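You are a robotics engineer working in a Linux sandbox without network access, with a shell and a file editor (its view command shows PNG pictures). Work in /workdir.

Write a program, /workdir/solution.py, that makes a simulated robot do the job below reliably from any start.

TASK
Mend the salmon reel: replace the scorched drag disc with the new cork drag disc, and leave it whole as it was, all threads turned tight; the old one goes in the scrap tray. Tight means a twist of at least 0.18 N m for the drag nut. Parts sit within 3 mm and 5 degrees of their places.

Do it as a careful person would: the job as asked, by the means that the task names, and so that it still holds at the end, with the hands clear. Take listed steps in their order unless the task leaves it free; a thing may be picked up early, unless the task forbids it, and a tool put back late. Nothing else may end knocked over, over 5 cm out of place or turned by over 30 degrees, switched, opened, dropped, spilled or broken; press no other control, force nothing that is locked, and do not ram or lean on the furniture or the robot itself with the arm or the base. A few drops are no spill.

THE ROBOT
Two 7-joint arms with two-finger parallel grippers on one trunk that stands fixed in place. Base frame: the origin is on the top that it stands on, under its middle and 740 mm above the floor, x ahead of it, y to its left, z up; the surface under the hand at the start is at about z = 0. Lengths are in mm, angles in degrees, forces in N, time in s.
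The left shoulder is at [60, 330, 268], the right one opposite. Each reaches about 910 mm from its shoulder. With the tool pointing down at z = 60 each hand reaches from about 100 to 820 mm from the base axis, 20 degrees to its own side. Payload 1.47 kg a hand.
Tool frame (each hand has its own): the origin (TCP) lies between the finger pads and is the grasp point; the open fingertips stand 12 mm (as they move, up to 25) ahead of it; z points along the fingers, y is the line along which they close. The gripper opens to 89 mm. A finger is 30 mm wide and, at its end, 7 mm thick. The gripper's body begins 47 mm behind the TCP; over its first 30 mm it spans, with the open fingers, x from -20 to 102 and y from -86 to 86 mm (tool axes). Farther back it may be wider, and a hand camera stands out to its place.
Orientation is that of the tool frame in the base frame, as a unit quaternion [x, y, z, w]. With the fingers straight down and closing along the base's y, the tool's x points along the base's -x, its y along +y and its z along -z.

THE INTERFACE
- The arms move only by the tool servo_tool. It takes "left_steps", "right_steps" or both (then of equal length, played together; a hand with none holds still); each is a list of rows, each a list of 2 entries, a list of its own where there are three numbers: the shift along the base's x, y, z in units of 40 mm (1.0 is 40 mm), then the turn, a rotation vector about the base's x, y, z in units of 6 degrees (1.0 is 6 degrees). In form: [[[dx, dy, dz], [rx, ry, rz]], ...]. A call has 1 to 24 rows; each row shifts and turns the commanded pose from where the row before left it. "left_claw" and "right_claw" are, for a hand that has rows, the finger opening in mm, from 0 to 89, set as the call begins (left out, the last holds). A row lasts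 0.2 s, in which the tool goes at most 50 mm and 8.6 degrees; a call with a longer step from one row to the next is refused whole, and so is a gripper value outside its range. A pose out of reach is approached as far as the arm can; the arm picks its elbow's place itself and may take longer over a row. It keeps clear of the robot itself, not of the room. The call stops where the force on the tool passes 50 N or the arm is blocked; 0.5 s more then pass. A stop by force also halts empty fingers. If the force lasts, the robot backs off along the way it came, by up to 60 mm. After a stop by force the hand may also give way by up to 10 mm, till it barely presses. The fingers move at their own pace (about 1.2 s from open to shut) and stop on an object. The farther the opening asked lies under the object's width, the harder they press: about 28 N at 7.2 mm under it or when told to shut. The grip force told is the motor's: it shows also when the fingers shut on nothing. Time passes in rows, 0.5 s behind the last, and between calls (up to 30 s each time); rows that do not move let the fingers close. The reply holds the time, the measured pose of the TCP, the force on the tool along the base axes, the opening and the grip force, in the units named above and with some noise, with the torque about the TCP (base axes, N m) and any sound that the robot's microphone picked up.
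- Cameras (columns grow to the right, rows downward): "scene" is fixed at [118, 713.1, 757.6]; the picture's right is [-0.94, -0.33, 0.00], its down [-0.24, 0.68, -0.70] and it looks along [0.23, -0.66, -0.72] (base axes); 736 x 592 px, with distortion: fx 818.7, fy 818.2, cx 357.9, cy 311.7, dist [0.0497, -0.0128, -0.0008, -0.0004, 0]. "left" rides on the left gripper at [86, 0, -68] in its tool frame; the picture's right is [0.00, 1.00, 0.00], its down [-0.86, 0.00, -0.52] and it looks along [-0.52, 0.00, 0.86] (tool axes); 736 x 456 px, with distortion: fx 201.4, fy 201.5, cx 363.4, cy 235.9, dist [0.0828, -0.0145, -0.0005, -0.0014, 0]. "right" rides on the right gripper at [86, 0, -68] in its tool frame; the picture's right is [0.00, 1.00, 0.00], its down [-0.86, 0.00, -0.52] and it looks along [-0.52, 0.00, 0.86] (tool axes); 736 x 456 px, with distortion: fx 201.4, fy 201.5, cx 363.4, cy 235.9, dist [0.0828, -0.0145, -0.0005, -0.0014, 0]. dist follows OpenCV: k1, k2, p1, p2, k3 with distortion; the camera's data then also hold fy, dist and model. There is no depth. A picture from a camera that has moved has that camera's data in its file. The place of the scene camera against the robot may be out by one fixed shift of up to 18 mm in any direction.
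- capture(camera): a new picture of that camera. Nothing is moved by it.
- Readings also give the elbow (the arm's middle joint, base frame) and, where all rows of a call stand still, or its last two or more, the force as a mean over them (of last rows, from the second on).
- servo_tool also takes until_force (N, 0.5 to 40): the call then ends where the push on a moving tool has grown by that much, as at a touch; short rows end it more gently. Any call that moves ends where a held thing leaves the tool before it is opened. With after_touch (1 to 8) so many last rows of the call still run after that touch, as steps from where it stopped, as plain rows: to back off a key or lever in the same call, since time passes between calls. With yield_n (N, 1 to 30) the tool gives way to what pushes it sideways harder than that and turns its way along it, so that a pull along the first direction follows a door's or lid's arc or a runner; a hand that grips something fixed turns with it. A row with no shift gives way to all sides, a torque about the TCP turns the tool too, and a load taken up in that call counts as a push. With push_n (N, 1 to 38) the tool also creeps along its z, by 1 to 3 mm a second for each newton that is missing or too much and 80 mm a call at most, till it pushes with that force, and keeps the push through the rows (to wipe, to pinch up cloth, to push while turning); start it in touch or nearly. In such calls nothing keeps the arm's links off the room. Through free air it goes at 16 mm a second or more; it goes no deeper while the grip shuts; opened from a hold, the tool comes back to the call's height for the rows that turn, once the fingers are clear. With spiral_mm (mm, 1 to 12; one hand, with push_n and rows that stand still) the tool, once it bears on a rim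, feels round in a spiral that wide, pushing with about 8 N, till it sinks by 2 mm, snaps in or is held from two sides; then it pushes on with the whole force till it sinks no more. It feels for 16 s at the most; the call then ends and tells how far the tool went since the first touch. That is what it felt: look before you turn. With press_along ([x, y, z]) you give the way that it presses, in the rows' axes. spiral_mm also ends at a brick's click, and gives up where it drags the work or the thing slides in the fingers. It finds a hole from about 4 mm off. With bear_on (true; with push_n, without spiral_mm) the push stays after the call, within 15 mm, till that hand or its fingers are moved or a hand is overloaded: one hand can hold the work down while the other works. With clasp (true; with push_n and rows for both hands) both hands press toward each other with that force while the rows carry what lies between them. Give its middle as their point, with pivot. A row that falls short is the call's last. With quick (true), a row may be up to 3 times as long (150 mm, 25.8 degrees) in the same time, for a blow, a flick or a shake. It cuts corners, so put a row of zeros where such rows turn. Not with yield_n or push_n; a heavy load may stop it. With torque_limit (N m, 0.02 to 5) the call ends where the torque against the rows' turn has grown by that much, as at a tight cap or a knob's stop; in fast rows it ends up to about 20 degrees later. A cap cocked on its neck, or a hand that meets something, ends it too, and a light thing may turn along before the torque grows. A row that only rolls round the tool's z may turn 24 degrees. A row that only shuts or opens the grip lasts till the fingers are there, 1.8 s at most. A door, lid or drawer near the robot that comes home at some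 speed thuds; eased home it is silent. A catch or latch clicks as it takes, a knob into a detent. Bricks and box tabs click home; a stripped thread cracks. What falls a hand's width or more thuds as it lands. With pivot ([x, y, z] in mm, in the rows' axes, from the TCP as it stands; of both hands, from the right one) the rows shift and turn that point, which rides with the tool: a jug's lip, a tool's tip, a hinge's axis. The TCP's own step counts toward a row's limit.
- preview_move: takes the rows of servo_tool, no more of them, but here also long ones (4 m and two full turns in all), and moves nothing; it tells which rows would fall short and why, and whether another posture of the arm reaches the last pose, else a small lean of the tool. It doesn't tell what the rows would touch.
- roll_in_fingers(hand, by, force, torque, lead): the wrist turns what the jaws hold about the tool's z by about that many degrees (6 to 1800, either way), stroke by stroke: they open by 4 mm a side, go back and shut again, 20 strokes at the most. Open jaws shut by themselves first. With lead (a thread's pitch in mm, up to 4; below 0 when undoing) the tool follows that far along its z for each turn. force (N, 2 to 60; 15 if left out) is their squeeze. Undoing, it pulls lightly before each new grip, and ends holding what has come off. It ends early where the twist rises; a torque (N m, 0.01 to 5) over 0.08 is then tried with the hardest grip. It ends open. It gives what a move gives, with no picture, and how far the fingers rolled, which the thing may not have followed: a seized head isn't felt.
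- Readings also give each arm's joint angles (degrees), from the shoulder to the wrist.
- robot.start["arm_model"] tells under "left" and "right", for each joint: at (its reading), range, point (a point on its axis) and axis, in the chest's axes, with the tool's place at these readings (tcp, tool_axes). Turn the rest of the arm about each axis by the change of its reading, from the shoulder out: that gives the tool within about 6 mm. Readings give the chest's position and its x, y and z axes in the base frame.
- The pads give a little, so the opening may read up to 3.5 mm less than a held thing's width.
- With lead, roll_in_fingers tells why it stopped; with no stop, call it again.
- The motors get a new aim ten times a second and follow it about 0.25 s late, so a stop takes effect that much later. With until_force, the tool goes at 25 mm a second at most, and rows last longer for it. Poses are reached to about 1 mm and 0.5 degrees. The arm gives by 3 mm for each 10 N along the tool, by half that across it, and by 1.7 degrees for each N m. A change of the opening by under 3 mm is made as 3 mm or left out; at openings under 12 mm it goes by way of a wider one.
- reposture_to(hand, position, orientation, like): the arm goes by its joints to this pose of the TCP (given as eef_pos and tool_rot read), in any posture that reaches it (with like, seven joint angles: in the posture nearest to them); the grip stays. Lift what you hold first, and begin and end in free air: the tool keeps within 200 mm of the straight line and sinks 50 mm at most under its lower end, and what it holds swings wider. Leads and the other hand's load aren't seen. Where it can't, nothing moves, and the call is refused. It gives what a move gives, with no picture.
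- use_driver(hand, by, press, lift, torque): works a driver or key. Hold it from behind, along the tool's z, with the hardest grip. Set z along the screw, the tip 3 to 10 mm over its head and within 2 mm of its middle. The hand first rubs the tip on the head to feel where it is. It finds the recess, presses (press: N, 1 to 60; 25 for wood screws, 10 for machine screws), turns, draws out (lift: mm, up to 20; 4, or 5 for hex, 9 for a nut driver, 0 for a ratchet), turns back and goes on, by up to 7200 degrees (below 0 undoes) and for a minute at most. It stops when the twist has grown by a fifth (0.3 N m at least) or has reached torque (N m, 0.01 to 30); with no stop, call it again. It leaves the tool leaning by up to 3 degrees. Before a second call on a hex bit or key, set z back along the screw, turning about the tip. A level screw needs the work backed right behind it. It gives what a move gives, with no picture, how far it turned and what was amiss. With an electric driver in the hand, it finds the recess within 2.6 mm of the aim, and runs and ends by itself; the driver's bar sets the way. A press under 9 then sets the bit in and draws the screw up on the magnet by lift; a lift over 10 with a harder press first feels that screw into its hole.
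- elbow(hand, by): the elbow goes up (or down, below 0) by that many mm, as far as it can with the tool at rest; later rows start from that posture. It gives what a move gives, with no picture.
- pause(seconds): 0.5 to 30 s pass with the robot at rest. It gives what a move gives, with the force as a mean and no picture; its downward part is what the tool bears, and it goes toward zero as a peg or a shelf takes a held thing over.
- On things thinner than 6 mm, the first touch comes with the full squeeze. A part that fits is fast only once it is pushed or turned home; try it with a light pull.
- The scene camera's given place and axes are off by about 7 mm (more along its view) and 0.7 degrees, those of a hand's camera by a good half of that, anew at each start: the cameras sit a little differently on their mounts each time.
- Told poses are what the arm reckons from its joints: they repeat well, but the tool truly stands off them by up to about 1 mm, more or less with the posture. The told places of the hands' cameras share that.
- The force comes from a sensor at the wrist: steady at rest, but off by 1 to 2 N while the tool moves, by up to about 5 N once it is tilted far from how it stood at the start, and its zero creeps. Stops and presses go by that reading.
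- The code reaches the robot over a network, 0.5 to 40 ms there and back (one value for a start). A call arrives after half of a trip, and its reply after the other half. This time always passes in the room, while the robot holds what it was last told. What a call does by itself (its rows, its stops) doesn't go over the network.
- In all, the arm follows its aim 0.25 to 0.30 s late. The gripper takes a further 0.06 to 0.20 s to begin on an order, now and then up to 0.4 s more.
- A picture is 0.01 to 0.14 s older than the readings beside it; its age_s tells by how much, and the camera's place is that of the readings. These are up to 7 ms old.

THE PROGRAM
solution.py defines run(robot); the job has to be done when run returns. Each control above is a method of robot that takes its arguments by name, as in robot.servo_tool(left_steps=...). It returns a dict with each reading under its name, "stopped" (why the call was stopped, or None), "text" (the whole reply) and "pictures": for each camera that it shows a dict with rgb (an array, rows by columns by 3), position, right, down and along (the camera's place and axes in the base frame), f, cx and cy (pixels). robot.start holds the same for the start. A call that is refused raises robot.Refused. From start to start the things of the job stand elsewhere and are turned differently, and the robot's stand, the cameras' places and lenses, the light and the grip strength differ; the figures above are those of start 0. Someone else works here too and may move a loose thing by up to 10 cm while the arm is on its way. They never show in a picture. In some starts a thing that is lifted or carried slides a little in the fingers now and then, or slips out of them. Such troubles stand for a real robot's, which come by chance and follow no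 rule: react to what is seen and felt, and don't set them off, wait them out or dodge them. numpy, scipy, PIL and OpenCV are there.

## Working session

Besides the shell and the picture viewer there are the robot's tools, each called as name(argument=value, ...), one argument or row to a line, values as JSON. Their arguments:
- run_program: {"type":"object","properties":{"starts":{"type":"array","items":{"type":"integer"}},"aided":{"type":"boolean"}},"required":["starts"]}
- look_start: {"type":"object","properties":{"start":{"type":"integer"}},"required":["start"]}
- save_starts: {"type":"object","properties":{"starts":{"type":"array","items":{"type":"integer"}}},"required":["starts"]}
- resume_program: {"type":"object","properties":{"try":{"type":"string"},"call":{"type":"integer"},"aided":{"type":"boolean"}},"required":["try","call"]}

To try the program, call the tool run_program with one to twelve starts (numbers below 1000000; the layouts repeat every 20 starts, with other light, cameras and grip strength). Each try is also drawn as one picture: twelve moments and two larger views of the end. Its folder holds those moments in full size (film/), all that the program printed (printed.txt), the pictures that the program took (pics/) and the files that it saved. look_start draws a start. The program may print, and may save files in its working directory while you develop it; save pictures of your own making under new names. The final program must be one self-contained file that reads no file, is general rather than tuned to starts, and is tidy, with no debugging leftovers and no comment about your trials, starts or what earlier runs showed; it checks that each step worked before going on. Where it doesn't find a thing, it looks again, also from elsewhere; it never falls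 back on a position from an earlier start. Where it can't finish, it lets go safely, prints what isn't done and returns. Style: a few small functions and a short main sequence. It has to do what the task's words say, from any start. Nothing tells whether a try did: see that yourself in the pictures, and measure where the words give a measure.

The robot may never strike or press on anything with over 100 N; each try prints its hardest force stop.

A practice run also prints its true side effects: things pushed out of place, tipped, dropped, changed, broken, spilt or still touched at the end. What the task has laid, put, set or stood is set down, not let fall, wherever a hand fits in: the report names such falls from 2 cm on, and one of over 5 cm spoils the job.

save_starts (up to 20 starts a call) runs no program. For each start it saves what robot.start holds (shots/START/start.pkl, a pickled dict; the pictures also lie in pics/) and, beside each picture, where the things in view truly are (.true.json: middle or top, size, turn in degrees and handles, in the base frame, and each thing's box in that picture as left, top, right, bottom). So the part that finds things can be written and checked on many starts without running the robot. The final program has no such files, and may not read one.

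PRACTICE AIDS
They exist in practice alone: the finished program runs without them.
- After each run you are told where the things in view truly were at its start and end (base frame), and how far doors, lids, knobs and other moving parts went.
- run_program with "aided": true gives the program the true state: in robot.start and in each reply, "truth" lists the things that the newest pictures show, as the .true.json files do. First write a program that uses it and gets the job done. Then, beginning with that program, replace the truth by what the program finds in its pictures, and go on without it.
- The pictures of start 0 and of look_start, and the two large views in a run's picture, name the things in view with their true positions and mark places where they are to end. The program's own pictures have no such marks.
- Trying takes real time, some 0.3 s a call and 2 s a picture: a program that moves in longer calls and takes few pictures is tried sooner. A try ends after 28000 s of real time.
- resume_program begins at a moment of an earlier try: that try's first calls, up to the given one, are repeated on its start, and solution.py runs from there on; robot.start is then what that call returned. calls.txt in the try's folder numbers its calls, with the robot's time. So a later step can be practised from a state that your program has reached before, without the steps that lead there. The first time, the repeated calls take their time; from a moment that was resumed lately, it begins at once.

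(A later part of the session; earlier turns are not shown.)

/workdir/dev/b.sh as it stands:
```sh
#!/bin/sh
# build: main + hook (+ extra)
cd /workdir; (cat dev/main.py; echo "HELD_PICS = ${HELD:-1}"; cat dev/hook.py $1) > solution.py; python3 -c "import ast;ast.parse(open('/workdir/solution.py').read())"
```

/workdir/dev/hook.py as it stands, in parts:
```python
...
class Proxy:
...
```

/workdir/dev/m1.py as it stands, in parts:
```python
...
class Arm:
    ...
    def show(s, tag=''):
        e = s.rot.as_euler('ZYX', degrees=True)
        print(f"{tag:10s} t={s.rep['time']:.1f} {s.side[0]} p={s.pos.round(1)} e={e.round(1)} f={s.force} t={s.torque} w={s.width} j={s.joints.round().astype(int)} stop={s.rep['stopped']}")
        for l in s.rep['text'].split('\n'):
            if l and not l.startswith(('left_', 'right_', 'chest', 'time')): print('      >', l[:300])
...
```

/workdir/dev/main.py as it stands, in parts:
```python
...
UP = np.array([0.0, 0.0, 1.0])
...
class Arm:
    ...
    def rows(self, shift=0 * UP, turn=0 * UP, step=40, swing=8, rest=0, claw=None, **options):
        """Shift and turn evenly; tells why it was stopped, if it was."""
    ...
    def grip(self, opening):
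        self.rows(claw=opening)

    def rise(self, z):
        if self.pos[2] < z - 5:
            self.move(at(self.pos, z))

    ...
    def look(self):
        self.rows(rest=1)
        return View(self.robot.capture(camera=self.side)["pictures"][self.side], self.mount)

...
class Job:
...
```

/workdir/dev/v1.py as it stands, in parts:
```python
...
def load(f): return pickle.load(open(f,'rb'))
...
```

```bash
cd /workdir; sed -n '372,418p' runs/016_start7/printed.txt | cut -c1-220; echo; sed -n '384,545p' runs/016_start2/printed.txt | grep -vE 'PIC|approached as far as the arm can: row 1$|travel' | cut -c1-200
```

```text
   == search ('cork disc', array([ 65.9, 188.9,  13. ]))
305   392 l travel/_move2/move                 [202.2 168.1 370.3] e[-46.2   0.3] f[-0.3  0.1  0. ] t0.0 w50.8 j[43, -50, 3, 132, 2, 98, -1] 
306   394 l travel/_move2/move                 [ 65.3 182.4 370.1] e[-87.5  17.3] f[-0.3 -0.3  0. ] t-0.02 w50.8 j[61, -50, 14, 129, 6, 116, -17] 
307   395 l travel/_move2/move                 [ 67.3 182.  222.4] e[-87.4  17.4] f[-0.3  0.4  0. ] t-0.03 w50.8 j[62, -56, 19, 156, 11, 96, -17] 
308   396 l locate/_move2/move                 [ 65.6 181.3 222.2] e[-87.8  17.6] f[-0.3 -0.1  0.3] t-0.01 w69.8 j[63, -56, 19, 156, 11, 95, -17] 
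309   397 l new/locate/look                    [ 65.6 181.3 222.2] e[-87.8  17.6] f[-0.3 -0.2  0.2] t-0.02 w69.8 j[63, -56, 19, 156, 11, 95, -17] 
310 PIC new/locate/look
311   398 l locate/_move2/move                 [ 66.  181.1 112.7] e[-87.8  17.4] f[-0.5 -0.2  0.3] t-0.03 w69.8 j[65, -49, 26, 171, 17, 74, -16] 
312   399 l new/locate/look                    [ 66.  181.3 112.6] e[-87.7  17.2] f[-0.3 -0.2  0.2] t-0.02 w69.8 j[65, -49, 26, 171, 18, 74, -16] 
313 PIC new/locate/look
   == locate ('cork disc', np.True_, array([ 65.7, 187.9,  13. ]))
314   400 l take/_move2/move                   [ 65.9 181.5  62.1] e[-87.8  17.4] f[-0.5 -0.3  0. ] t-0.02 w61.9 j[65, -39, 30, 176, 21, 59, -16] 
315   402 l fetch/take/feel                    [ 66.  181.1  36.7] e[-87.8  17.2] f[-0.3 -0.2  0.1] t-0.03 w61.9 j[64, -31, 32, 177, 22, 50, -15] 
316   403 l take/_move2/move                   [ 66.  181.1  36.8] e[-87.8  17.2] f[-0.2 -0.1  0.2] t-0.02 w61.9 j[64, -31, 32, 177, 22, 50, -15] 
317   404 l take/close_on/grip                 [ 66.  181.1  36.9] e[-87.8  17.2] f[-0.1 -0.3  0.4] t-0.02 w46.1 j[64, -31, 32, 177, 22, 50, -15] 
318   406 l rise/_move2/move                   [ 66.2 181.  164.9] e[-87.8  17.2] f[-0.3 -0.4 -0.3] t-0.02 w46.1 j[64, -54, 22, 165, 14, 85, -17] 
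319 PIC fetch/rise/_move2
      TRUTH cork drag disc [ 66. 188. 146.] yaw -60.0 tilt 0
320   407 l rise/_move2/move                   [ 66.1 181.1 174.9] e[-87.8  17.2] f[-0.2 -0.4 -0.5] t-0.02 w46.1 j[64, -55, 21, 163, 13, 87, -17] 
321 PIC travel/rise/_move2
      TRUTH cork drag disc [ 66. 189. 156.] yaw -60.0 tilt 0
322   408 l travel/_move2/move                 [211.3   0.6 174.8] e[-89.7  17.1] f[-0.3 -0.1 -0.1] t-0.03 w46.1 j[47, -5, 22, 129, -5, 71, -19] 
323 PIC fit/travel/_move2
      TRUTH cork drag disc [211.   8. 155.] yaw -62.0 tilt 1
324   409 l fit/travel/lift_elbow              [210.4   0.1 174.7] e[-89.7  17.1] f[-0.3 -0.1 -0.2] t-0.02 w46.1 j[47, -4, 22, 129, -5, 71, -19] 
      > left hand out of reach, approached as far as the arm can: row 1
325   410 l travel/_move2/move                 [210.8   0.6 175.1] e[-89.9  17.2] f[-0.3  0.  -0.4] t-0.02 w46.1 j[47, -4, 22, 129, -5, 71, -20] 
326 PIC fit/travel/_move2
327   411 l slide_on/_move2/move               [210.9  -6.6 133.2] e[-89.9  17.2] f[-0.3 -0.2 -0.1] t-0.02 w46.1 j[47, 1, 22, 131, -7, 65, -17] 
328   412 l slide_on/_move2/move               [210.8  -6.3 130.6] e[-89.9  17.2] f[-0.2 -0.2  0. ] t-0.02 w46.1 j[47, 1, 22, 131, -7, 64, -17] 
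329   415 l new/slide_on/feel                  [210.7  -7.  118.4] e[-89.9  17.2] f[-0.9 -0.7  0.1] t0.0 w46.1 j[47, 3, 22, 132, -8, 62, -16] the force on the tool changed by as much
330   416 l new/slide_on/feel                  [210.6  -7.1 111.7] e[-89.9  17.2] f[-1.  -0.4  0.7] t-0.02 w46.1 j[47, 3, 22, 132, -8, 61, -16] the force on the tool changed by as much
331   417 l new/slide_on/feel                  [210.6  -7.2 111.7] e[-89.9  17.2] f[-0.8 -0.3  0.5] t-0.01 w46.1 j[47, 3, 22, 132, -8, 61, -16] the force on the tool changed by as much
332   422 l new/slide_on/feel                  [210.   -7.9  54. ] e[-90.4  17.2] f[-0.8 -4.7 -1.7] t-0.01 w38.5 j[47, 11, 22, 134, -13, 52, -12] 
   == slide_on ('cork disc', False, array([-0.8, -1.4, -1.9]))
333   424 l rise/_move2/move                   [210.8  -5.5 164.3] e[-90.3  17.2] f[-0.2 -0.3 -0.6] t-0.02 w38.5 j[46, -2, 23, 129, -5, 70, -19] 
334   424 l rise/_move2/move                   [210.7  -6.  222. ] e[-90.2  17.3] f[-0.3 -0.3 -0.6] t-0.03 w38.5 j[46, -6, 23, 123, -4, 79, -21] 
335   426 l travel/_move2/move                 [ 66.4 180.5 221.9] e[-87.6  17. ] f[-0.2 -0.2 -0.1] t-0.02 w38.5 j[60, -57, 21, 156, 12, 96, -19] 
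336   427 l locate/travel/lift_elbow           [ 66.8 180.  222.1] e[-87.7  17. ] f[-0.3 -0.3 -0.3] t-0.02 w38.5 j[77, -53, 8, 156, 5, 94, -7] 
      > left hand out of reach, approached as far as the arm can: row 1
337   428 l travel/_move2/move                 [ 65.7 181.2 222.2] e[-87.6  17. ] f[-0.2 -0.3 -0.3] t-0.02 w38.5 j[77, -54, 8, 157, 5, 94, -7] 
338   429 l locate/_move2/move                 [ 65.7 181.1 222. ] e[-87.7  17.4] f[-0.1 -0.2 -0.1] t-0.01 w70.6 j[77, -53, 8, 156, 5, 94, -7] 
      > heard: thud
339   430 l new/locate/look                    [ 65.7 181.2 222. ] e[-87.7  17.4] f[-0.1 -0.2 -0.1] t-0.01 w70.6 j[77, -53, 8, 156, 5, 94, -7] 
340 PIC new/locate/look
   == locate ('cork disc', False, array([ 65.7, 187.9,  13. ]))
341   432 l rise/_move2/move                   [ 66.3 180.4 370.5] e[-87.7  17.2] f[-0.2  0.1 -0.1] t-0.02 w70.6 j[75, -48, 6, 129, 3, 115, -8] 

   == locate ('cork disc', np.True_, array([187.1, 291.4,  13. ]))
315   411 l take/_move2/move                   [195.5 289.3  61.9] e[-16.5  20.3] f[-0.2  0.1 -0.1] t-0.01 w61.9 j[18, -33, -2, 175, -1, 58, 1] 
316   413 l fetch/take/feel                    [194.7 289.2  37. ] e[-16.5  20.2] f[-0.2  0.3  0.3] t0.0 w61.9 j[18, -26, -2, 177, -1, 50, 1] 
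317   414 l take/_move2/move                   [194.8 289.2  37.1] e[-16.4  20. ] f[-0.2  0.4  0.2] t0.02 w61.9 j[18, -26, -2, 177, -1, 50, 1] 
318   416 l take/close_on/grip                 [194.8 289.2  37.2] e[-16.4  20. ] f[-0.3  0.3  0.3] t0.01 w46.0 j[18, -26, -2, 177, -1, 50, 1] 
319   417 l rise/_move2/move                   [194.  289.4 164.4] e[-16.5  20.2] f[ 0.2  0.4 -0.6] t0.0 w46.0 j[19, -50, -2, 165, -1, 85, 2] 
      TRUTH cork drag disc [186. 292. 145.] yaw -107.0 tilt 0
321   418 l rise/_move2/move                   [194.  289.1 175.5] e[-16.6  20.2] f[-0.2  0.5 -0.1] t0.01 w46.0 j[19, -50, -2, 163, -1, 87, 2] 
      TRUTH cork drag disc [186. 292. 156.] yaw -107.0 tilt 0
      TRUTH cork drag disc [210.  59. 156.] yaw -180.0 tilt 0
328   423 l slide_on/_move2/move               [209.1  42.2 133.5] e[-89.7  20. ] f[ 0.1  0.2 -0.6] t-0.01 w46.0 j[46, -6, 22, 138, -6, 66, -20] 
329   424 l slide_on/_move2/move               [210.5  42.8 131.6] e[-89.7  20. ] f[ 0.3  0.1 -0.5] t0.01 w46.0 j[45, -6, 22, 138, -6, 66, -20] 
330   426 l new/slide_on/feel                  [210.2  41.6 117.9] e[-89.7  20. ] f[ 0.1  0.2 -0.5] t0.0 w46.0 j[45, -4, 22, 139, -7, 63, -19] 
331   432 l new/slide_on/feel                  [210.   41.8  56.3] e[-89.7  20.1] f[0.3 0.1 0.3] t0.02 w46.0 j[45, 5, 22, 142, -12, 53, -14] the force on the tool changed by as much
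   == slide_on ('cork disc', True, array([-0. , -0.2,  0.1]))
332   433 l fit_new_disc/let_go/grip           [209.9  41.9  56.3] e[-89.7  20.1] f[ 0.3  0.  -0.3] t0.02 w58.1 j[45, 5, 22, 142, -12, 53, -14] 
333   435 l rise/_move2/move                   [209.6  41.9 369.6] e[-89.7  20. ] f[ 0.   0.2 -0.8] t-0.02 w58.1 j[44, -14, 21, 106, -4, 105, -27] 
339   446 r locate/_move2/move                 [ 325.5 -421.7  226.4] e[90.4 -0.1] f[ 0.1  0.3 -0.1] t0.01 w70.3 j[5, -41, -20, 150, -14, 70, -96] 
340   447 r new/locate/look                    [ 325.5 -421.7  226.3] e[90.4 -0.1] f[ 0.   0.  -0.3] t0.01 w70.3 j[5, -41, -20, 150, -14, 70, -96] 
      TRUTH cork drag disc [210.  50.  37.] yaw -180.0 tilt 0
342   448 r locate/_move2/move                 [ 324.7 -421.9  115.8] e[89.8  0. ] f[ 0.1 -0.1 -0.4] t0.01 w70.3 j[5, -30, -26, 163, -18, 47, -95] 
343   449 r new/locate/look                    [ 324.4 -421.8  115.5] e[89.8  0.1] f[ 0.   0.  -0.3] t0.01 w70.3 j[4, -31, -26, 163, -18, 47, -95] 
   == locate ('spool', np.True_, array([ 325.4, -422.1,    0. ]))
345   450 r refit/fit/fetch                    [ 324.4 -421.9  115.5] e[90.4  0.1] f[-0.2  0.1 -0.1] t0.01 w70.3 j[5, -31, -26, 163, -18, 47, -96] 
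346   451 r take/_move2/move                   [ 325.4 -421.9   80.5] e[90.3 -0. ] f[ 0.1  0.  -0.3] t0.01 w43.7 j[6, -24, -28, 165, -18, 38, -96] 
347   453 r fetch/take/feel                    [ 325.6 -422.    54.2] e[90.3 -0. ] f[-0.1  0.3 -0.5] t0.01 w43.7 j[7, -17, -30, 166, -17, 30, -97] 
348   454 r take/_move2/move                   [ 325.7 -422.    54.4] e[90.4  0.1] f[-0.2  0.4 -0.3] t0.01 w43.7 j[7, -17, -30, 166, -17, 30, -97] 
349   455 r take/close_on/grip                 [ 325.7 -422.    54.4] e[90.4  0.1] f[-0.4 -0.4 -0.1] t0.01 w28.1 j[7, -17, -30, 166, -17, 30, -97] 
350   456 r rise/_move2/move                   [ 324.4 -421.8  164.4] e[90.4  0.1] f[-0.2  0.3 -2.5] t0.01 w28.1 j[5, -37, -23, 158, -17, 58, -96] 
      TRUTH reel spool [ 325. -422.  134.] yaw -90.0 tilt 0
352   457 r rise/_move2/move                   [ 324.7 -421.9  176.1] e[90.4  0.1] f[-0.1  0.  -2. ] t0.01 w28.1 j[5, -38, -23, 157, -16, 60, -96] 
      TRUTH reel spool [ 325. -422.  145.] yaw -90.0 tilt 0
      TRUTH reel spool [ 279. -229.  145.] yaw -82.0 tilt 0
      TRUTH reel spool [209.  51. 146.] yaw -90.0 tilt 0
      TRUTH reel spool [210.  50. 144.] yaw -90.0 tilt 1
361   465 r slide_on/_move2/move               [208.6  50.3 163.3] e[90.2  0.2] f[-0.1  0.1 -2.1] t0.01 w28.1 j[33, -8, 35, 136, 6, 51, -26] 
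362   466 r slide_on/_move2/move               [210.4  50.5 161.5] e[90.2  0.2] f[ 0.   0.1 -1.9] t0.01 w28.1 j[33, -8, 35, 136, 5, 51, -26] 
363   469 r new/slide_on/feel                  [209.8  50.6 148.1] e[90.2  0.2] f[-0.2  0.2 -2. ] t0.01 w28.1 j[33, -6, 36, 137, 4, 48, -25] 
364   473 r new/slide_on/feel                  [209.4  50.4  95.3] e[90.2  0.2] f[ 0.2  0.  -1.9] t0.01 w28.1 j[32, 1, 36, 140, -2, 39, -20] the force on the tool changed by as much
   == slide_on ('spool', True, array([-0.1,  0.1, -0.1]))
365   475 r refit/let_go/grip                  [209.4  50.4  95.4] e[90.2  0.2] f[ 0.   0.  -0.2] t0.0 w39.5 j[32, 1, 36, 140, -2, 39, -20] 
366   476 r rise/_move2/move                   [208.9  50.9 164.9] e[90.2  0.1] f[ 0.   0.3 -0.4] t0.01 w39.5 j[33, -8, 35, 136, 6, 52, -26] 
367   476 r rise/_move2/move                   [209.1  50.4 208.7] e[90.2  0.2] f[ 0.   0.  -0.3] t0.01 w39.5 j[33, -12, 34, 131, 8, 59, -28] 
373   486 r locate/_move2/move                 [ 388.4 -499.   208.6] e[89.7  0.2] f[ 0.   0.2 -0.2] t0.01 w70.3 j[-14, -19, -13, 139, -5, 59, -113] 
374   487 r new/locate/look                    [ 388.4 -499.1  208.5] e[89.7  0.2] f[ 0.   0.1 -0.1] t0.01 w70.3 j[-14, -19, -13, 139, -5, 59, -113] 
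      TRUTH reel spool [210.  50.  65.] yaw -90.0 tilt 0
376   489 r locate/_move2/move                 [ 388.3 -499.6   99.3] e[90.2  0.2] f[-0.1  0.2 -0.2] t0.02 w70.3 j[-13, -7, -15, 148, -3, 39, -115] 
377   490 r new/locate/look                    [ 388.3 -499.6   99.6] e[90.2  0.3] f[ 0.   0.  -0.3] t0.02 w70.3 j[-13, -7, -15, 148, -3, 39, -115] 
   == locate ('thrust collar', np.True_, array([ 388.2, -499.7,    0. ]))
379   491 r take/_move2/move                   [ 388.4 -499.8   52.8] e[90.2  0.3] f[-0.1 -0.1 -0.3] t0.01 w37.6 j[-12, 1, -15, 149, 0, 30, -117] 
380   493 r fetch/take/feel                    [ 388.8 -500.    26.9] e[90.2  0.3] f[ 0.   0.  -0.3] t0.01 w37.6 j[-12, 6, -14, 150, 3, 24, -119] 
381   494 r take/_move2/move                   [ 388.  -499.    26.5] e[90.2  0.3] f[-0.1  0.  -0.3] t0.02 w37.6 j[-12, 6, -14, 150, 3, 24, -119] 
382   495 r take/close_on/grip                 [ 388.  -499.    26.6] e[90.2  0.3] f[ 0.  -0.2  0.1] t0.02 w22.0 j[-12, 6, -14, 150, 3, 24, -119] 
383   497 r rise/_move2/move                   [ 387.  -499.4  165.3] e[90.3  0.1] f[-0.1 -0.1 -0.5] t0.0 w22.0 j[-12, -15, -14, 143, -5, 52, -114] 
      TRUTH thrust collar [ 387. -500.  143.] yaw -91.0 tilt 0
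385   498 r rise/_move2/move                   [ 387.3 -499.4  174.7] e[90.3  0.1] f[ 0.   0.  -0.4] t0.01 w22.0 j[-12, -16, -14, 142, -5, 54, -113] 
      TRUTH thrust collar [ 387. -500.  153.] yaw -91.0 tilt 0
      TRUTH thrust collar [ 325. -308.  152.] yaw -92.0 tilt 0
      TRUTH thrust collar [ 279. -165.  153.] yaw -86.0 tilt 1
      TRUTH thrust collar [211.  50. 152.] yaw -92.0 tilt 0
      TRUTH thrust collar [209.  49. 152.] yaw -91.0 tilt 0
397   507 r slide_on/_move2/move               [209.2  50.5 135.5] e[89.8 -0. ] f[-0.1 -0.4 -0.7] t0.01 w22.0 j[26, -5, 42, 138, 5, 46, -25] 
398   507 r slide_on/_move2/move               [209.4  50.6 133.7] e[89.8 -0. ] f[ 0.   0.1 -0.5] t0.01 w22.0 j[26, -5, 42, 138, 4, 46, -25] 
399   510 r new/slide_on/feel                  [209.8  51.1 121.1] e[89.8 -0. ] f[ 0.1 -0.1 -0.5] t0.01 w22.0 j[26, -3, 42, 139, 3, 44, -23] 
400   511 r new/slide_on/feel                  [210.   51.4 114.1] e[90.  0.] f[-0.1 -0.1 -0.6] t0.01 w22.0 j[26, -2, 42, 139, 2, 42, -23] the force on the tool changed by as much
401   513 r new/slide_on/feel                  [209.7  51.2 106.4] e[89.8 -0. ] f[-1.1 -2.7  4.8] t0.01 w22.0 j[26, 0, 42, 140, 0, 41, -22] 
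   == slide_on ('thrust collar', True, array([ 0.4,  0.5, -0.2]))
402   514 r refit/let_go/grip                  [209.7  51.2 106.3] e[90.  0.] f[ 0.2 -0.1 -0.3] t0.02 w33.8 j[26, 0, 42, 140, 0, 41, -22] 
403   515 r rise/_move2/move                   [209.5  50.7 163.2] e[90.  -0.1] f[ 0.1  0.  -0.6] t0.0 w33.8 j[27, -9, 41, 136, 7, 51, -27] 
404   516 r rise/_move2/move                   [209.4  50.8 217.5] e[89.8 -0.1] f[ 0.  -0.1 -0.5] t0.01 w33.8 j[28, -14, 38, 130, 10, 61, -29] 
408   522 r locate/_move2/move                 [ 388.3 -343.5  216.6] e[89.8 -0.2] f[ 0.  -0.1 -0.3] t0.01 w69.9 j[7, -28, -9, 145, -4, 63, -88] 
409   523 r new/locate/look                    [ 388.3 -343.5  216.5] e[89.8 -0.2] f[ 0.1 -0.2 -0.3] t0.02 w69.9 j[7, -28, -9, 145, -4, 63, -88] 
      TRUTH thrust collar [210.  50.  85.] yaw -92.0 tilt 0
411   524 r locate/_move2/move                 [ 388.9 -341.   107. ] e[90.4  0.1] f[ 0.  -0.1 -0.2] t0.01 w69.9 j[8, -16, -10, 155, -4, 41, -89] 
412   526 r new/locate/look                    [ 389.3 -341.   107. ] e[90.4  0.1] f[-0.1 -0.2 -0.2] t0.01 w69.9 j[8, -16, -10, 155, -4, 40, -89] 
   == locate ('drag nut', np.True_, array([ 390.1, -340.6,    0. ]))
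414   527 r refit_nut/fit/fetch                [ 389.4 -341.   107. ] e[0.1 0.1] f[ 0.1  0.  -0.3] t0.02 w69.9 j[-4, -15, 2, 155, 1, 41, -3] 
415   528 r take/_move2/move                   [ 390.6 -340.1   59.3] e[0.2 0.2] f[ 0.  -0.1 -0.4] t0.01 w52.1 j[-4, -7, 2, 157, 0, 30, -2] 
416   530 r fetch/take/feel                    [ 390.4 -340.9   33.2] e[0.2 0.2] f[ 0.2 -0.2 -0.1] t0.02 w52.1 j[-4, -1, 2, 157, 0, 24, -2] 
417   531 r take/_move2/move                   [ 390.5 -340.9   33.3] e[0.2 0.1] f[ 0.2 -0.1 -0.1] t0.02 w52.1 j[-4, -1, 2, 158, 0, 24, -2] 
418   532 r take/close_on/grip                 [ 390.5 -340.9   33.4] e[0.2 0.1] f[0.1 0.1 0.2] t0.02 w35.7 j[-4, -1, 2, 158, 0, 24, -2] 
419   534 r fetch/let_go/grip                  [ 390.5 -340.9   33.4] e[0.2 0.1] f[ 0.3  0.  -0.2] t0.02 w52.1 j[-4, -1, 2, 158, 0, 24, -2] 
420   534 r rise/_move2/move                   [ 390.  -341.    70.3] e[0.2 0. ] f[-0.2 -0.2 -0.5] t0.01 w52.1 j[-4, -9, 2, 157, 1, 32, -2] 
421   536 r refit_nut/fit/fetch                [ 390.4 -341.1   70.3] e[90.4  0. ] f[ 0.  -0.1 -0.3] t0.01 w52.1 j[5, -9, -7, 157, -2, 32, -91] 
422   537 r take/_move2/move                   [ 390.4 -341.1   59.4] e[90.2  0. ] f[ 0.4  0.  -0.1] t0.01 w52.1 j[5, -7, -8, 157, -2, 30, -91] 
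423   539 r fetch/take/feel                    [ 390.2 -340.7   32.6] e[90.2  0. ] f[ 0.3  0.  -0.2] t0.01 w52.1 j[6, -1, -8, 158, 0, 24, -92] 
424   540 r take/_move2/move                   [ 389.9 -340.7   33.5] e[90.2  0. ] f[ 0.2 -0.2 -0.2] t0.02 w52.1 j[6, -2, -8, 158, 0, 24, -92] 
425   541 r take/close_on/grip                 [ 389.9 -340.7   33.6] e[90.2  0. ] f[ 0.3 -0.1 -0.2] t0.02 w35.7 j[6, -2, -8, 158, 0, 24, -92] 
426   543 r rise/_move2/move                   [ 389.5 -341.4  165.3] e[90.2  0. ] f[ 0.4 -0.2 -0.4] t0.01 w35.7 j[5, -23, -7, 150, -3, 53, -89] 
      TRUTH drag nut [ 390. -342.  144.] yaw 23.0 tilt 0
428   544 r rise/_move2/move                   [ 389.4 -341.2  175.1] e[90.2  0. ] f[ 0.3 -0.3 -0.3] t0.01 w35.7 j[5, -24, -7, 149, -3, 55, -89] 
      TRUTH drag nut [ 390. -342.  153.] yaw 23.0 tilt 0
      TRUTH drag nut [ 310. -167.  153.] yaw 28.0 tilt 0
      TRUTH drag nut [209.  50. 153.] yaw 27.0 tilt 0
437   550 r slide_on/_move2/move               [208.8  50.7 142. ] e[93.4  0.2] f[ 0.1 -0.2 -0.6] t0.01 w35.7 j[27, -6, 41, 137, 5, 48, -29] 
438   551 r slide_on/_move2/move               [210.   50.2 140.9] e[93.4  0.2] f[ 0.3 -0.1 -0.4] t0.01 w35.7 j[27, -6, 41, 137, 5, 47, -29] 
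439   554 r new/slide_on/feel                  [209.7  50.5 129.9] e[93.4  0.1] f[0.2 0.  0.1] t0.0 w35.7 j[27, -4, 41, 138, 4, 45, -28] the force on the tool changed by as much
   == slide_on ('drag nut', True, array([ 0.3,  0.1, -0.2]))
440   558 r refit_nut/screw_down               [209.8  49.4 129.4] e[-81.6  -0.1] f[ 1.7 -2.9  3.7] t0.04 w35.7 j[18, -5, 50, 138, 6, 45, 146] 
441   559 r screw_down/regrip_nut/grip         [209.8  49.4 129.4] e[-81.6  -0.1] f[0.2 0.1 0.1] t0.01 w50.2 j[18, -5, 50, 138, 6, 45, 146] 
```

View /workdir/runs/016_start7/film.png

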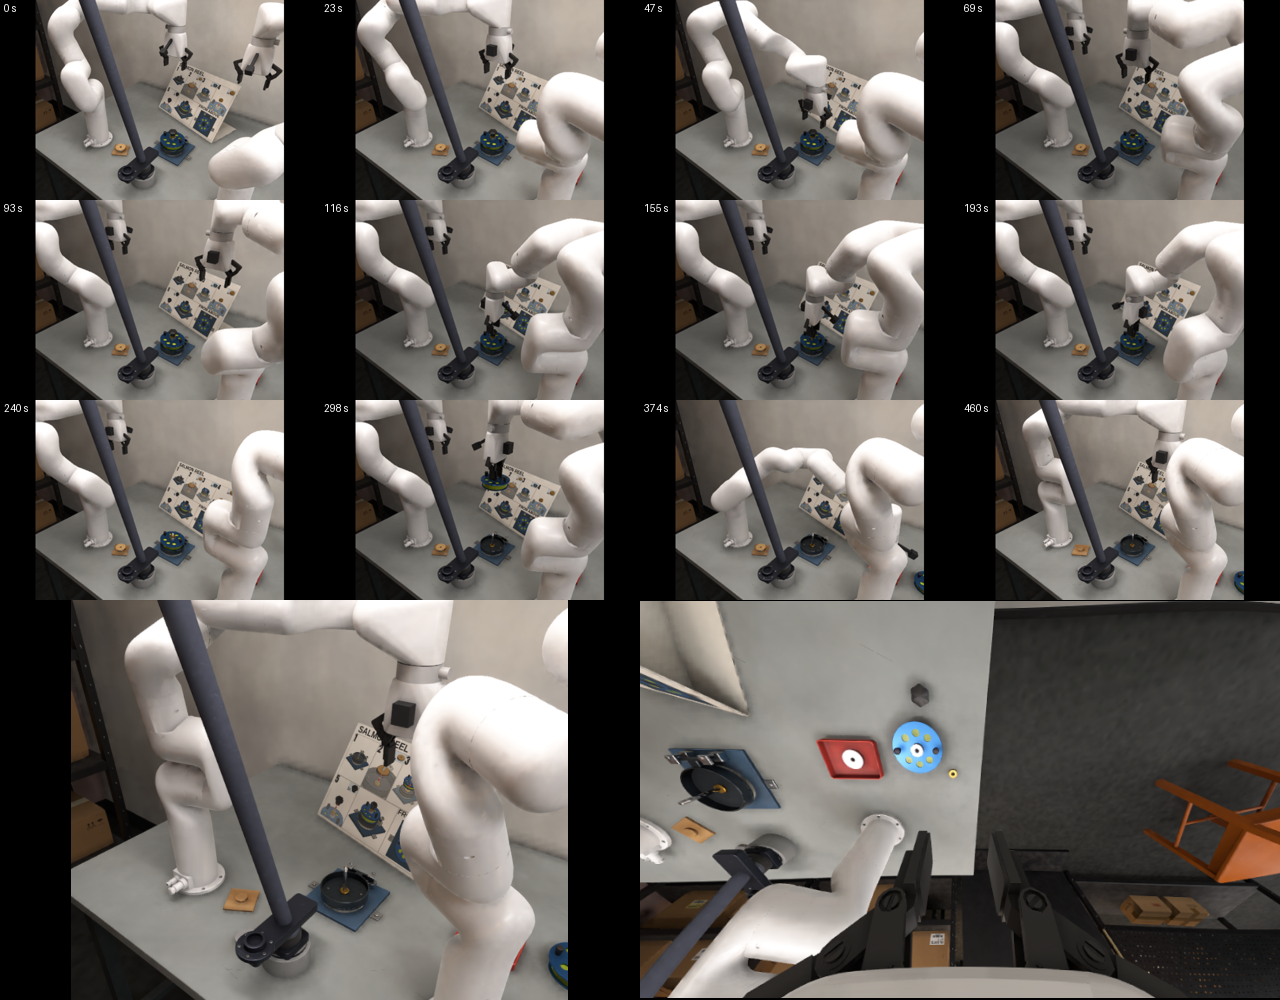

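```bash
cd /workdir; grep -nE -A1 '^(touch|spiral|over )' runs/013_start13/printed.txt | cut -c1-330 | grep -v '^--'
```

```text
105:touch      t=221.4 l p=[349.7  29.3 400.1] e=[ 0.1 -0.1 90.1] f=[-0.5  0.8  0.8] t=[ 0.05 -0.02  0.02] w=58.0 j=[ 28 -31 -11 151  94  72 -32] stop=stopped in row 10 (left hand): the force on the tool changed by as much as was asked; the commanded pose now lies on the row's line, as far along as the tool got
106-      > left joints allow a turn about the tool's z of: [140.0, -200.0]
150:over       t=285.9 l p=[159.8  -7.5 131.2] e=[ -90.3   20.4 -180. ] f=[ 0.  -0.1 -0.3] t=[ 0.   -0.01  0.02] w=45.3 j=[ 50   1  27 131  -6  68 -11] stop=None
151-      > left joints allow a turn about the tool's z of: [160.0, -180.0]
152:touch 0.8  t=293.7 l p=[160.6  -7.7  55.6] e=[ -90.3   20.4 -180. ] f=[-0.3 -0.2  0.3] t=[ 0.   -0.05  0.  ] w=45.3 j=[ 50  11  26 134 -12  56  -5] stop=None
153-      > left joints allow a turn about the tool's z of: [200.0, -180.0]
164:over       t=324.0 r p=[160.2  -0.6 163.1] e=[ 90.   0. 180.] f=[ 0.2  0.2 -1.6] t=[-0.03  0.04  0.  ] w=28.1 j=[ 84 -20 -11 148  -4  52 -13] stop=None
165-      > right joints allow a turn about the tool's z of: [200.0, -210.0]
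166:touch 46.0 t=327.7 r p=[160.2  -0.2 141.3] e=[ 90.   0. 180.] f=[ 0.   0.1 -1.7] t=[0.   0.01 0.01] w=28.1 j=[ 84 -17 -10 150  -4  47 -14] stop=None
167-      > right joints allow a turn about the tool's z of: [200.0, -200.0]
168:spiral -0.9 t=336.5 r p=[160.3   0.1  94.4] e=[  89.8   -0.9 -179.8] f=[-0.3  1.1 -2.2] t=[0.03 0.04 0.  ] w=28.1 j=[ 83 -11 -10 154  -2  36 -15] stop=stopped in row 3 (right hand): it sank and bears again, or is held from two sides; the commanded pose is now the measured one
169-      > right joints allow a turn about the tool's z of: [200.0, -200.0]
172:touch -0.9 t=339.6 r p=[159.7   0.7  94.4] e=[  89.8   -0.8 -179.8] f=[ 1.  -0.6 -0.2] t=[0. 0. 0.] w=28.1 j=[ 83 -11 -10 154  -3  36 -15] stop=None
173-      > right joints allow a turn about the tool's z of: [200.0, -200.0]
187:over       t=364.6 r p=[159.7   0.3 135.4] e=[ 89.6  -0.1 179.8] f=[ 0.3  0.1 -0.2] t=[-0.01  0.04  0.  ] w=22.1 j=[ 78 -16  -5 150  -2  46 -15] stop=None
188-      > right joints allow a turn about the tool's z of: [200.0, -200.0]
189:touch 8.4  t=368.1 r p=[160.    0.5 114.9] e=[ 89.6  -0.1 179.8] f=[ 0.1  0.  -0.3] t=[0.   0.01 0.  ] w=22.1 j=[ 78 -14  -4 152  -2  42 -15] stop=None
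190-      > right joints allow a turn about the tool's z of: [200.0, -200.0]
191:spiral -0.3 t=375.1 r p=[159.2   0.5 106.2] e=[ 89.4  -0.8 179.4] f=[ 0.6 -0.1  0.5] t=[0.01 0.01 0.01] w=22.1 j=[ 77 -13  -4 153  -2  39 -14] stop=stopped in row 3 (right hand): it sank and bears again, or is held from two sides; the commanded pose is now the measured one
192-      > right joints allow a turn about the tool's z of: [200.0, -170.0]
195:touch -0.4 t=377.4 r p=[159.2   0.7 106.1] e=[ 89.4  -0.8 179.4] f=[ 0.2 -0.2  0. ] t=[0.04 0.04 0.  ] w=22.1 j=[ 77 -13  -4 153  -2  39 -14] stop=None
196-      > right joints allow a turn about the tool's z of: [200.0, -170.0]
207:over       t=402.1 r p=[160.1  -1.  142. ] e=[-147.1    0.3  179.8] f=[ 0.2  0.2 -0.3] t=[-0.03  0.04  0.  ] w=36.1 j=[ 112  -22  -39  150  -18   49 -126] stop=None
208-      > right joints allow a turn about the tool's z of: [320.0, -80.0]
209:touch -1.9 t=405.0 r p=[159.8   0.1 129.4] e=[-147.     0.2  179.8] f=[0.  0.3 0.1] t=[0.   0.01 0.01] w=35.6 j=[ 112  -20  -40  150  -18   46 -126] stop=None
210-      > right joints allow a turn about the tool's z of: [320.0, -80.0]
```

```bash
cd /workdir; cat dev/mont.py; cat > dev/show.py <<'E'
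import sys, pickle, cv2, numpy as np
# show.py out cols scale crop|- gamma files   (png-encoded or raw pkls)
out, cols, sc, crop, gam = sys.argv[1], int(sys.argv[2]), float(sys.argv[3]), sys.argv[4], float(sys.argv[5])
ims=[]
for f in sys.argv[6:]:
    if f.endswith('.pkl'):
        r=pickle.load(open(f,'rb'))['pic']['rgb']
        im = r if r.ndim==3 else cv2.imdecode(r,1)
        im=im[...,::-1].copy()
    else: im=cv2.imread(f)
    if crop!='-':
        a,b,c,d=map(int,crop.split(',')); im=im[b:d,a:c]
    im=(255*(im/255.)**gam).astype('u1')
    im=cv2.resize(im,None,fx=sc,fy=sc,interpolation=cv2.INTER_CUBIC)
    cv2.putText(im,'/'.join(f.split('/')[-2:])[-40:],(4,14),0,0.45,(0,255,255),1)
    ims.append(im)
while len(ims)%cols: ims.append(np.zeros_like(ims[0]))
cv2.imwrite(out,np.vstack([np.hstack(ims[i:i+cols]) for i in range(0,len(ims),cols)]))
E
python3 dev/show.py /tmp/a.png 2 1.6 168,60,568,380 0.6 runs/016_start7/{281_l_travel,326_l_travel,340_l_locate,345_l_search}.pkl
```

```text
import sys,pickle,cv2,numpy as np
# usage: mont.py out cols scale crop(x0,y0,x1,y1 or -) gamma files...
out,cols,sc,crop,gam=sys.argv[1],int(sys.argv[2]),float(sys.argv[3]),sys.argv[4],float(sys.argv[5])
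ims=[]
for f in sys.argv[6:]:
    if f.endswith('.pkl'):
        d=pickle.load(open(f,'rb')); im=(d['pic'] if 'pic' in d else d)['rgb'][...,::-1]
    else: im=cv2.imread(f)
    if crop!='-':
        x0,y0,x1,y1=map(int,crop.split(',')); im=im[y0:y1,x0:x1]
    im=((im/255.)**gam*255).astype(np.uint8)
    im=cv2.resize(im,None,fx=sc,fy=sc,interpolation=cv2.INTER_CUBIC if sc>1 else cv2.INTER_AREA)
    cv2.putText(im,'/'.join(f.split('/')[-2:]).rsplit('.',1)[0][-28:],(3,14),0,.5,(0,255,255),1)
    ims.append(im)
h=max(i.shape[0] for i in ims); w=max(i.shape[1] for i in ims)
ims=[cv2.copyMakeBorder(i,0,h-i.shape[0],0,w-i.shape[1],0) for i in ims]
while len(ims)%cols: ims.append(ims[0]*0)
cv2.imwrite(out,np.vstack([np.hstack(ims[i:i+cols]) for i in range(0,len(ims),cols)]))
```

View /tmp/a.png

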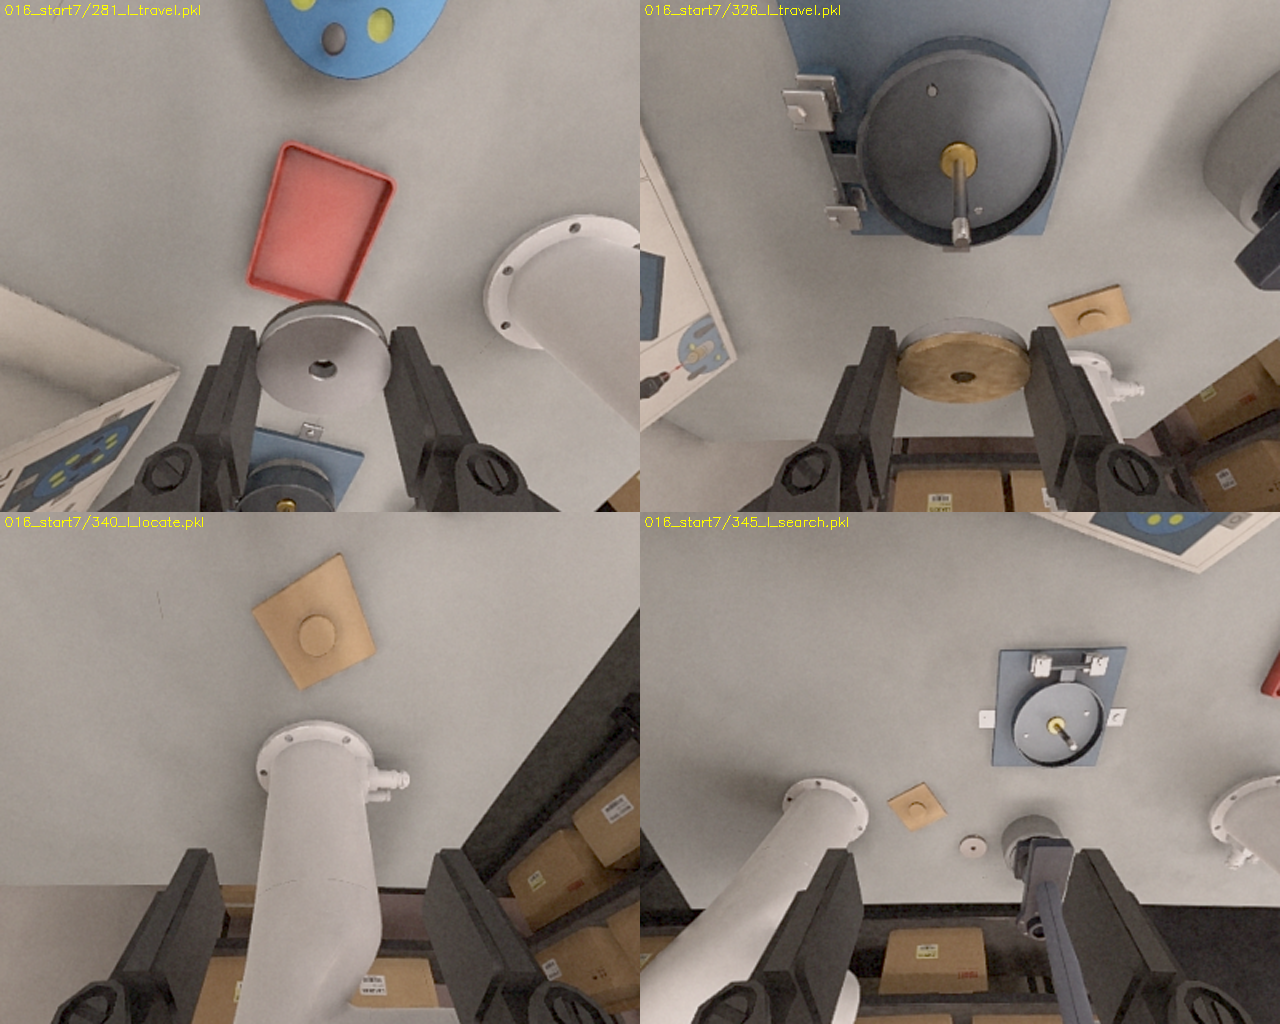

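```bash
cd /workdir; cat > dev/x2.py <<'E'
def run(robot):
    P = Proxy(robot); j = Job(P); R = j.right
    for k in range(14):
        R.rows(turn=-2.5*UP, rest=3)
    R.grip(10)
    for k in range(8):
        R.rows(turn=-4*UP, rest=3)
    R.grip(50); R.rise(200); R.look()
E
dev/b.sh dev/x2.py; sed -n '512,517p' runs/016_start2/calls.txt | cut -c1-200
```

```text
512 681.6 s servo_tool
513 683.0 s servo_tool
514 684.4 s servo_tool
515 685.8 s servo_tool
516 686.9 s servo_tool
517 687.7 s servo_tool
```

resume_program(
  try="016_start2",
  call=515,
  aided=true,
)

```text
start 2: the program ran to its end; ended at 720 s after 27 calls; force stops 0; side effects: none; picture: runs/017_start2/film.png
truly, at the start (base frame, mm): cork drag disc middle [187.0, 292.0, 18.0], turned -107.0 degrees; reel spool middle [210.0, 50.0, 64.0], turned -90.0 degrees; thrust collar middle [210.0, 50.0, 84.0], turned -90.0 degrees; drag nut middle [210.0, 50.0, 101.0], turned -90.0 degrees; reel scrap top [280.0, -260.0, 4.0], turned -90.0 degrees; reel leaflet middle [487.0, 59.0, 133.0], turned -90.0 degrees; disc rest middle [187.0, 292.0, 7.0], turned -107.0 degrees; scrap tray middle [280.0, -260.0, 11.0], turned -90.0 degrees
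truly, at the end (base frame, mm): reel spool middle [210.0, 50.0, 65.0], turned -90.0 degrees; thrust collar middle [210.0, 50.0, 84.0], turned -92.0 degrees; drag nut middle [210.0, 50.0, 101.0], turned 16.0 degrees; scorched drag disc middle [281.0, -258.0, 9.0], turned 89.0 degrees; reel scrap top [280.0, -260.0, 4.0], turned -90.0 degrees; reel leaflet middle [487.0, 59.0, 133.0], turned -90.0 degrees; disc rest middle [187.0, 292.0, 7.0], turned -107.0 degrees; scrap tray middle [280.0, -260.0, 11.0], turned -90.0 degrees
-4, 36, 139, 3, 44, 50] 
 13   704 r                                    [210.2  50.1 124.4] e[13.3 -0.2] f[ 0.5 -1.2  0.5] t0.19 w35.7 j[32, -4, 36, 139, 3, 44, 53] 
 14   705 r                                    [210.2  50.1 124.4] e[10.8 -0.2] f[ 0.4 -0.3 -0.1] t0.17 w35.7 j[32, -4, 36, 139, 3, 44, 56] 
 15   706 r grip                               [210.2  50.1 124.4] e[10.7 -0.1] f[ 0.  -0.6  0.4] t0.09 w35.7 j[32, -4, 36, 139, 3, 44, 56] 
 16   707 r                                    [210.3  49.9 124.5] e[ 6.7 -0.2] f[-0.3 -0.4  0.3] t0.18 w35.3 j[32, -4, 37, 139, 3, 44, 60] 
 17   709 r                                    [210.1  49.8 124.5] e[ 3.  -0.3] f[-0.1 -0.4  0.1] t0.36 w35.0 j[32, -4, 37, 139, 3, 44, 63] 
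 18   710 r                                    [210.   49.8 124.5] e[-0.7 -0.5] f[ 1.   1.3 -0.3] t0.62 w35.3 j[32, -4, 37, 139, 3, 44, 67] 
 19   712 r                                    [209.8  49.8 124.4] e[-4.8 -0.3] f[0.4 0.7 0.1] t0.43 w35.7 j[31, -4, 37, 139, 3, 44, 71] 
 20   713 r                                    [209.8  49.8 124.4] e[-9.1 -0.2] f[-0.5 -0.8  1. ] t0.43 w36.1 j[31, -4, 37, 139, 3, 44, 75] 
 21   714 r                                    [209.8  49.8 124.3] e[-13.2  -0.2] f[-0.7 -2.7  1.8] t0.24 w36.1 j[31, -4, 38, 139, 3, 44, 80] 
 22   716 r                                    [209.8  49.7 124.2] e[-17.1  -0.2] f[-0.4 -2.7  1.9] t0.24 w36.1 j[31, -4, 38, 139, 3, 44, 84] 
 23   717 r                                    [209.7  49.8 124.2] e[-21.1  -0.3] f[ 0.1 -1.1  0.4] t0.23 w35.7 j[31, -4, 38, 139, 3, 44, 88] 
 24   718 r grip                               [209.7  49.8 124.1] e[-21.6  -0.3] f[-0.1 -0.1  0. ] t0.01 w50.5 j[31, -4, 38, 139, 3, 44, 88] 
 25   719 r rise/_move2/move                   [209.1  50.1 200.9] e[-21.6  -0.3] f[-0.1  0.1 -0.1] t0.01 w50.5 j[31, -12, 36, 132, 8, 58, 84] 
 26   720 r look                               [209.2  50.1 200.6] e[-21.6  -0.3] f[-0.1 -0.1 -0.1] t0.01 w50.5 j[31, -12, 36, 132, 8, 58, 84] 
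 27 PIC look
      TRUTH cork drag disc [210.  50.  37.] yaw 180.0 tilt 0
      TRUTH reel spool [210.  50.  65.] yaw -90.0 tilt 0
      TRUTH thrust collar [210.  50.  84.] yaw -92.0 tilt 0
      TRUTH drag nut [210.  50. 101.] yaw 16.0 tilt 0
      TRUTH scorched drag disc [ 281. -258.    9.] yaw 89.0 tilt 180
      TRUTH reel leaflet [487.  59. 133.] yaw -90.0 tilt 0
      TRUTH disc rest [187. 292.   7.] yaw -107.0 tilt 0
      TRUTH scrap tray [ 280. -260.   11.] yaw -90.0 tilt 0
```

```bash
cd /workdir; cut -c1-160 runs/017_start2/printed.txt | head -16; grep -E 'screw_down  ' runs/016_start2/printed.txt | cut -c1-170; ls runs/017_start2 runs/016_start2 | grep -v pkl
```

```text
  1   687 r                                    [209.7  49.9 124.5] e[43.3 -0.2] f[-0.5 -0.2  0.3] t0.33 w35.0 j[33, -4, 35, 139, 3, 44, 23] 
  2   688 r                                    [209.7  49.9 124.5] e[41.2 -0.2] f[ 0.  -1.   0.6] t0.48 w35.0 j[33, -4, 35, 139, 3, 44, 25] 
  3   690 r                                    [209.7  49.9 124.5] e[38.6 -0.3] f[-0.2 -0.4  0.2] t0.5 w35.3 j[33, -4, 35, 139, 3, 44, 27] 
  4   691 r                                    [209.7  49.9 124.5] e[36.4 -0.3] f[ 0.  -0.8  0.4] t0.5 w35.3 j[33, -4, 35, 139, 3, 44, 30] 
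  5   693 r                                    [209.7  50.  124.5] e[33.8 -0.4] f[ 0.2 -0.4  0.4] t0.6 w35.3 j[33, -4, 36, 139, 3, 44, 32] 
  6   694 r                                    [209.8  50.  124.5] e[31.6 -0.5] f[ 0.6 -0.3 -0.1] t0.63 w35.3 j[33, -4, 36, 139, 3, 44, 35] 
  7   696 r                                    [209.9  50.1 124.5] e[28.5 -0. ] f[ 0.6 -0.9  0.1] t0.49 w35.7 j[33, -3, 36, 139, 3, 44, 38] 
  8   697 r                                    [210.   50.1 124.4] e[26.  -0.1] f[ 0.3 -0.5  0. ] t0.54 w35.7 j[32, -4, 36, 139, 3, 44, 40] 
  9   698 r                                    [210.   50.1 124.4] e[23.7 -0.1] f[ 0.4 -0.5  0. ] t0.45 w35.7 j[32, -4, 36, 139, 3, 44, 43] 
 10   700 r                                    [210.   50.1 124.4] e[21.2 -0.1] f[ 0.3 -0.5 -0.1] t0.48 w36.1 j[32, -4, 36, 139, 3, 44, 45] 
 11   701 r                                    [210.1  50.1 124.4] e[18.6 -0.1] f[ 0.5 -1.2  0.3] t0.2 w36.1 j[32, -4, 36, 139, 3, 44, 48] 
 12   702 r                                    [210.1  50.1 124.4] e[15.9 -0.2] f[ 0.1 -0.5 -0.1] t0.4 w36.1 j[32, -4, 36, 139, 3, 44, 50] 
 13   704 r                                    [210.2  50.1 124.4] e[13.3 -0.2] f[ 0.5 -1.2  0.5] t0.19 w35.7 j[32, -4, 36, 139, 3, 44, 53] 
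 14   705 r                                    [210.2  50.1 124.4] e[10.8 -0.2] f[ 0.4 -0.3 -0.1] t0.17 w35.7 j[32, -4, 36, 139, 3, 44, 56] 
 15   706 r grip                               [210.2  50.1 124.4] e[10.7 -0.1] f[ 0.  -0.6  0.4] t0.09 w35.7 j[32, -4, 36, 139, 3, 44, 56] 
 16   707 r                                    [210.3  49.9 124.5] e[ 6.7 -0.2] f[-0.3 -0.4  0.3] t0.18 w35.3 j[32, -4, 37, 139, 3, 44, 60] 
440   558 r refit_nut/screw_down               [209.8  49.4 129.4] e[-81.6  -0.1] f[ 1.7 -2.9  3.7] t0.04 w35.7 j[18, -5, 50, 138, 6, 45, 146] 
446   570 r refit_nut/screw_down               [210.   49.3 125.7] e[-81.5   0.1] f[-0.3 -5.5  4.2] t0.04 w35.7 j[22, -4, 46, 139, 4, 44, 147] 
452   581 r refit_nut/screw_down               [209.9  49.7 124.8] e[-81.2   0.1] f[-0.4 -1.1  2.8] t0.04 w35.7 j[24, -4, 44, 139, 4, 44, 147] 
458   591 r refit_nut/screw_down               [209.9  49.9 124.8] e[-81.1  -0.3] f[ 0.7 -1.5  3.3] t0.04 w35.7 j[25, -4, 43, 138, 4, 45, 147] 
464   601 r refit_nut/screw_down               [210.   49.4 124.8] e[-81.4  -0.3] f[-2.  -5.9  5.2] t0.04 w35.0 j[26, -4, 42, 138, 3, 45, 147] 
470   613 r refit_nut/screw_down               [209.7  49.8 125.4] e[-81.4  -0.4] f[ 1.5 -4.1  5.9] t0.02 w35.3 j[27, -4, 42, 138, 3, 45, 148] 
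476   623 r refit_nut/screw_down               [209.7  50.6 125. ] e[-82.  -0.] f[1.7 0.9 2.3] t0.02 w35.7 j[27, -4, 42, 139, 3, 44, 148] 
482   633 r refit_nut/screw_down               [209.8  50.2 124.9] e[-81.4  -0.1] f[-0.5 -1.1  3.1] t0.05 w36.1 j[27, -4, 41, 138, 3, 44, 147] 
488   643 r refit_nut/screw_down               [209.7  49.8 125. ] e[-81.8   0. ] f[-0.6 -1.5  3. ] t0.04 w36.1 j[28, -4, 41, 138, 4, 44, 148] 
494   653 r refit_nut/screw_down               [209.8  50.  125. ] e[-81.6  -0.1] f[-0.5 -1.4  2.9] t0.04 w35.7 j[28, -4, 41, 138, 3, 44, 148] 
500   663 r refit_nut/screw_down               [210.   49.6 124.6] e[-81.8  -0.2] f[ 0.9 -2.6  3. ] t0.04 w35.3 j[28, -4, 40, 139, 3, 44, 148] 
506   674 r refit_nut/screw_down               [210.   49.9 124.8] e[-81.8   0. ] f[-0.8 -1.1  3.1] t0.04 w35.0 j[28, -4, 40, 139, 4, 44, 148] 
512   682 r refit_nut/screw_down               [209.9  49.7 124.8] e[52.5 -0.2] f[-0.6  0.1  0. ] t-0.12 w35.0 j[34, -4, 35, 139, 3, 44, 14] the torque grew by the amount
513   683 r refit_nut/screw_down               [209.9  49.7 124.8] e[50.6 -0.2] f[ 0.4 -1.1  0.3] t-0.02 w35.0 j[34, -4, 35, 139, 3, 44, 15] 
514   684 r refit_nut/screw_down               [209.9  49.7 124.8] e[48.4 -0.2] f[-0.1 -0.6  0.1] t0.22 w35.0 j[34, -4, 35, 139, 3, 44, 18] 
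515   686 r refit_nut/screw_down               [209.9  49.7 124.8] e[45.5 -0.2] f[-0.8 -0.2  0.6] t0.33 w35.0 j[33, -4, 35, 139, 3, 44, 20] 
runs/016_start2:
calls.txt
film
film.png
pics
printed.txt
solution.py

runs/017_start2:
calls.txt
film
film.png
pics
printed.txt
solution.py
```

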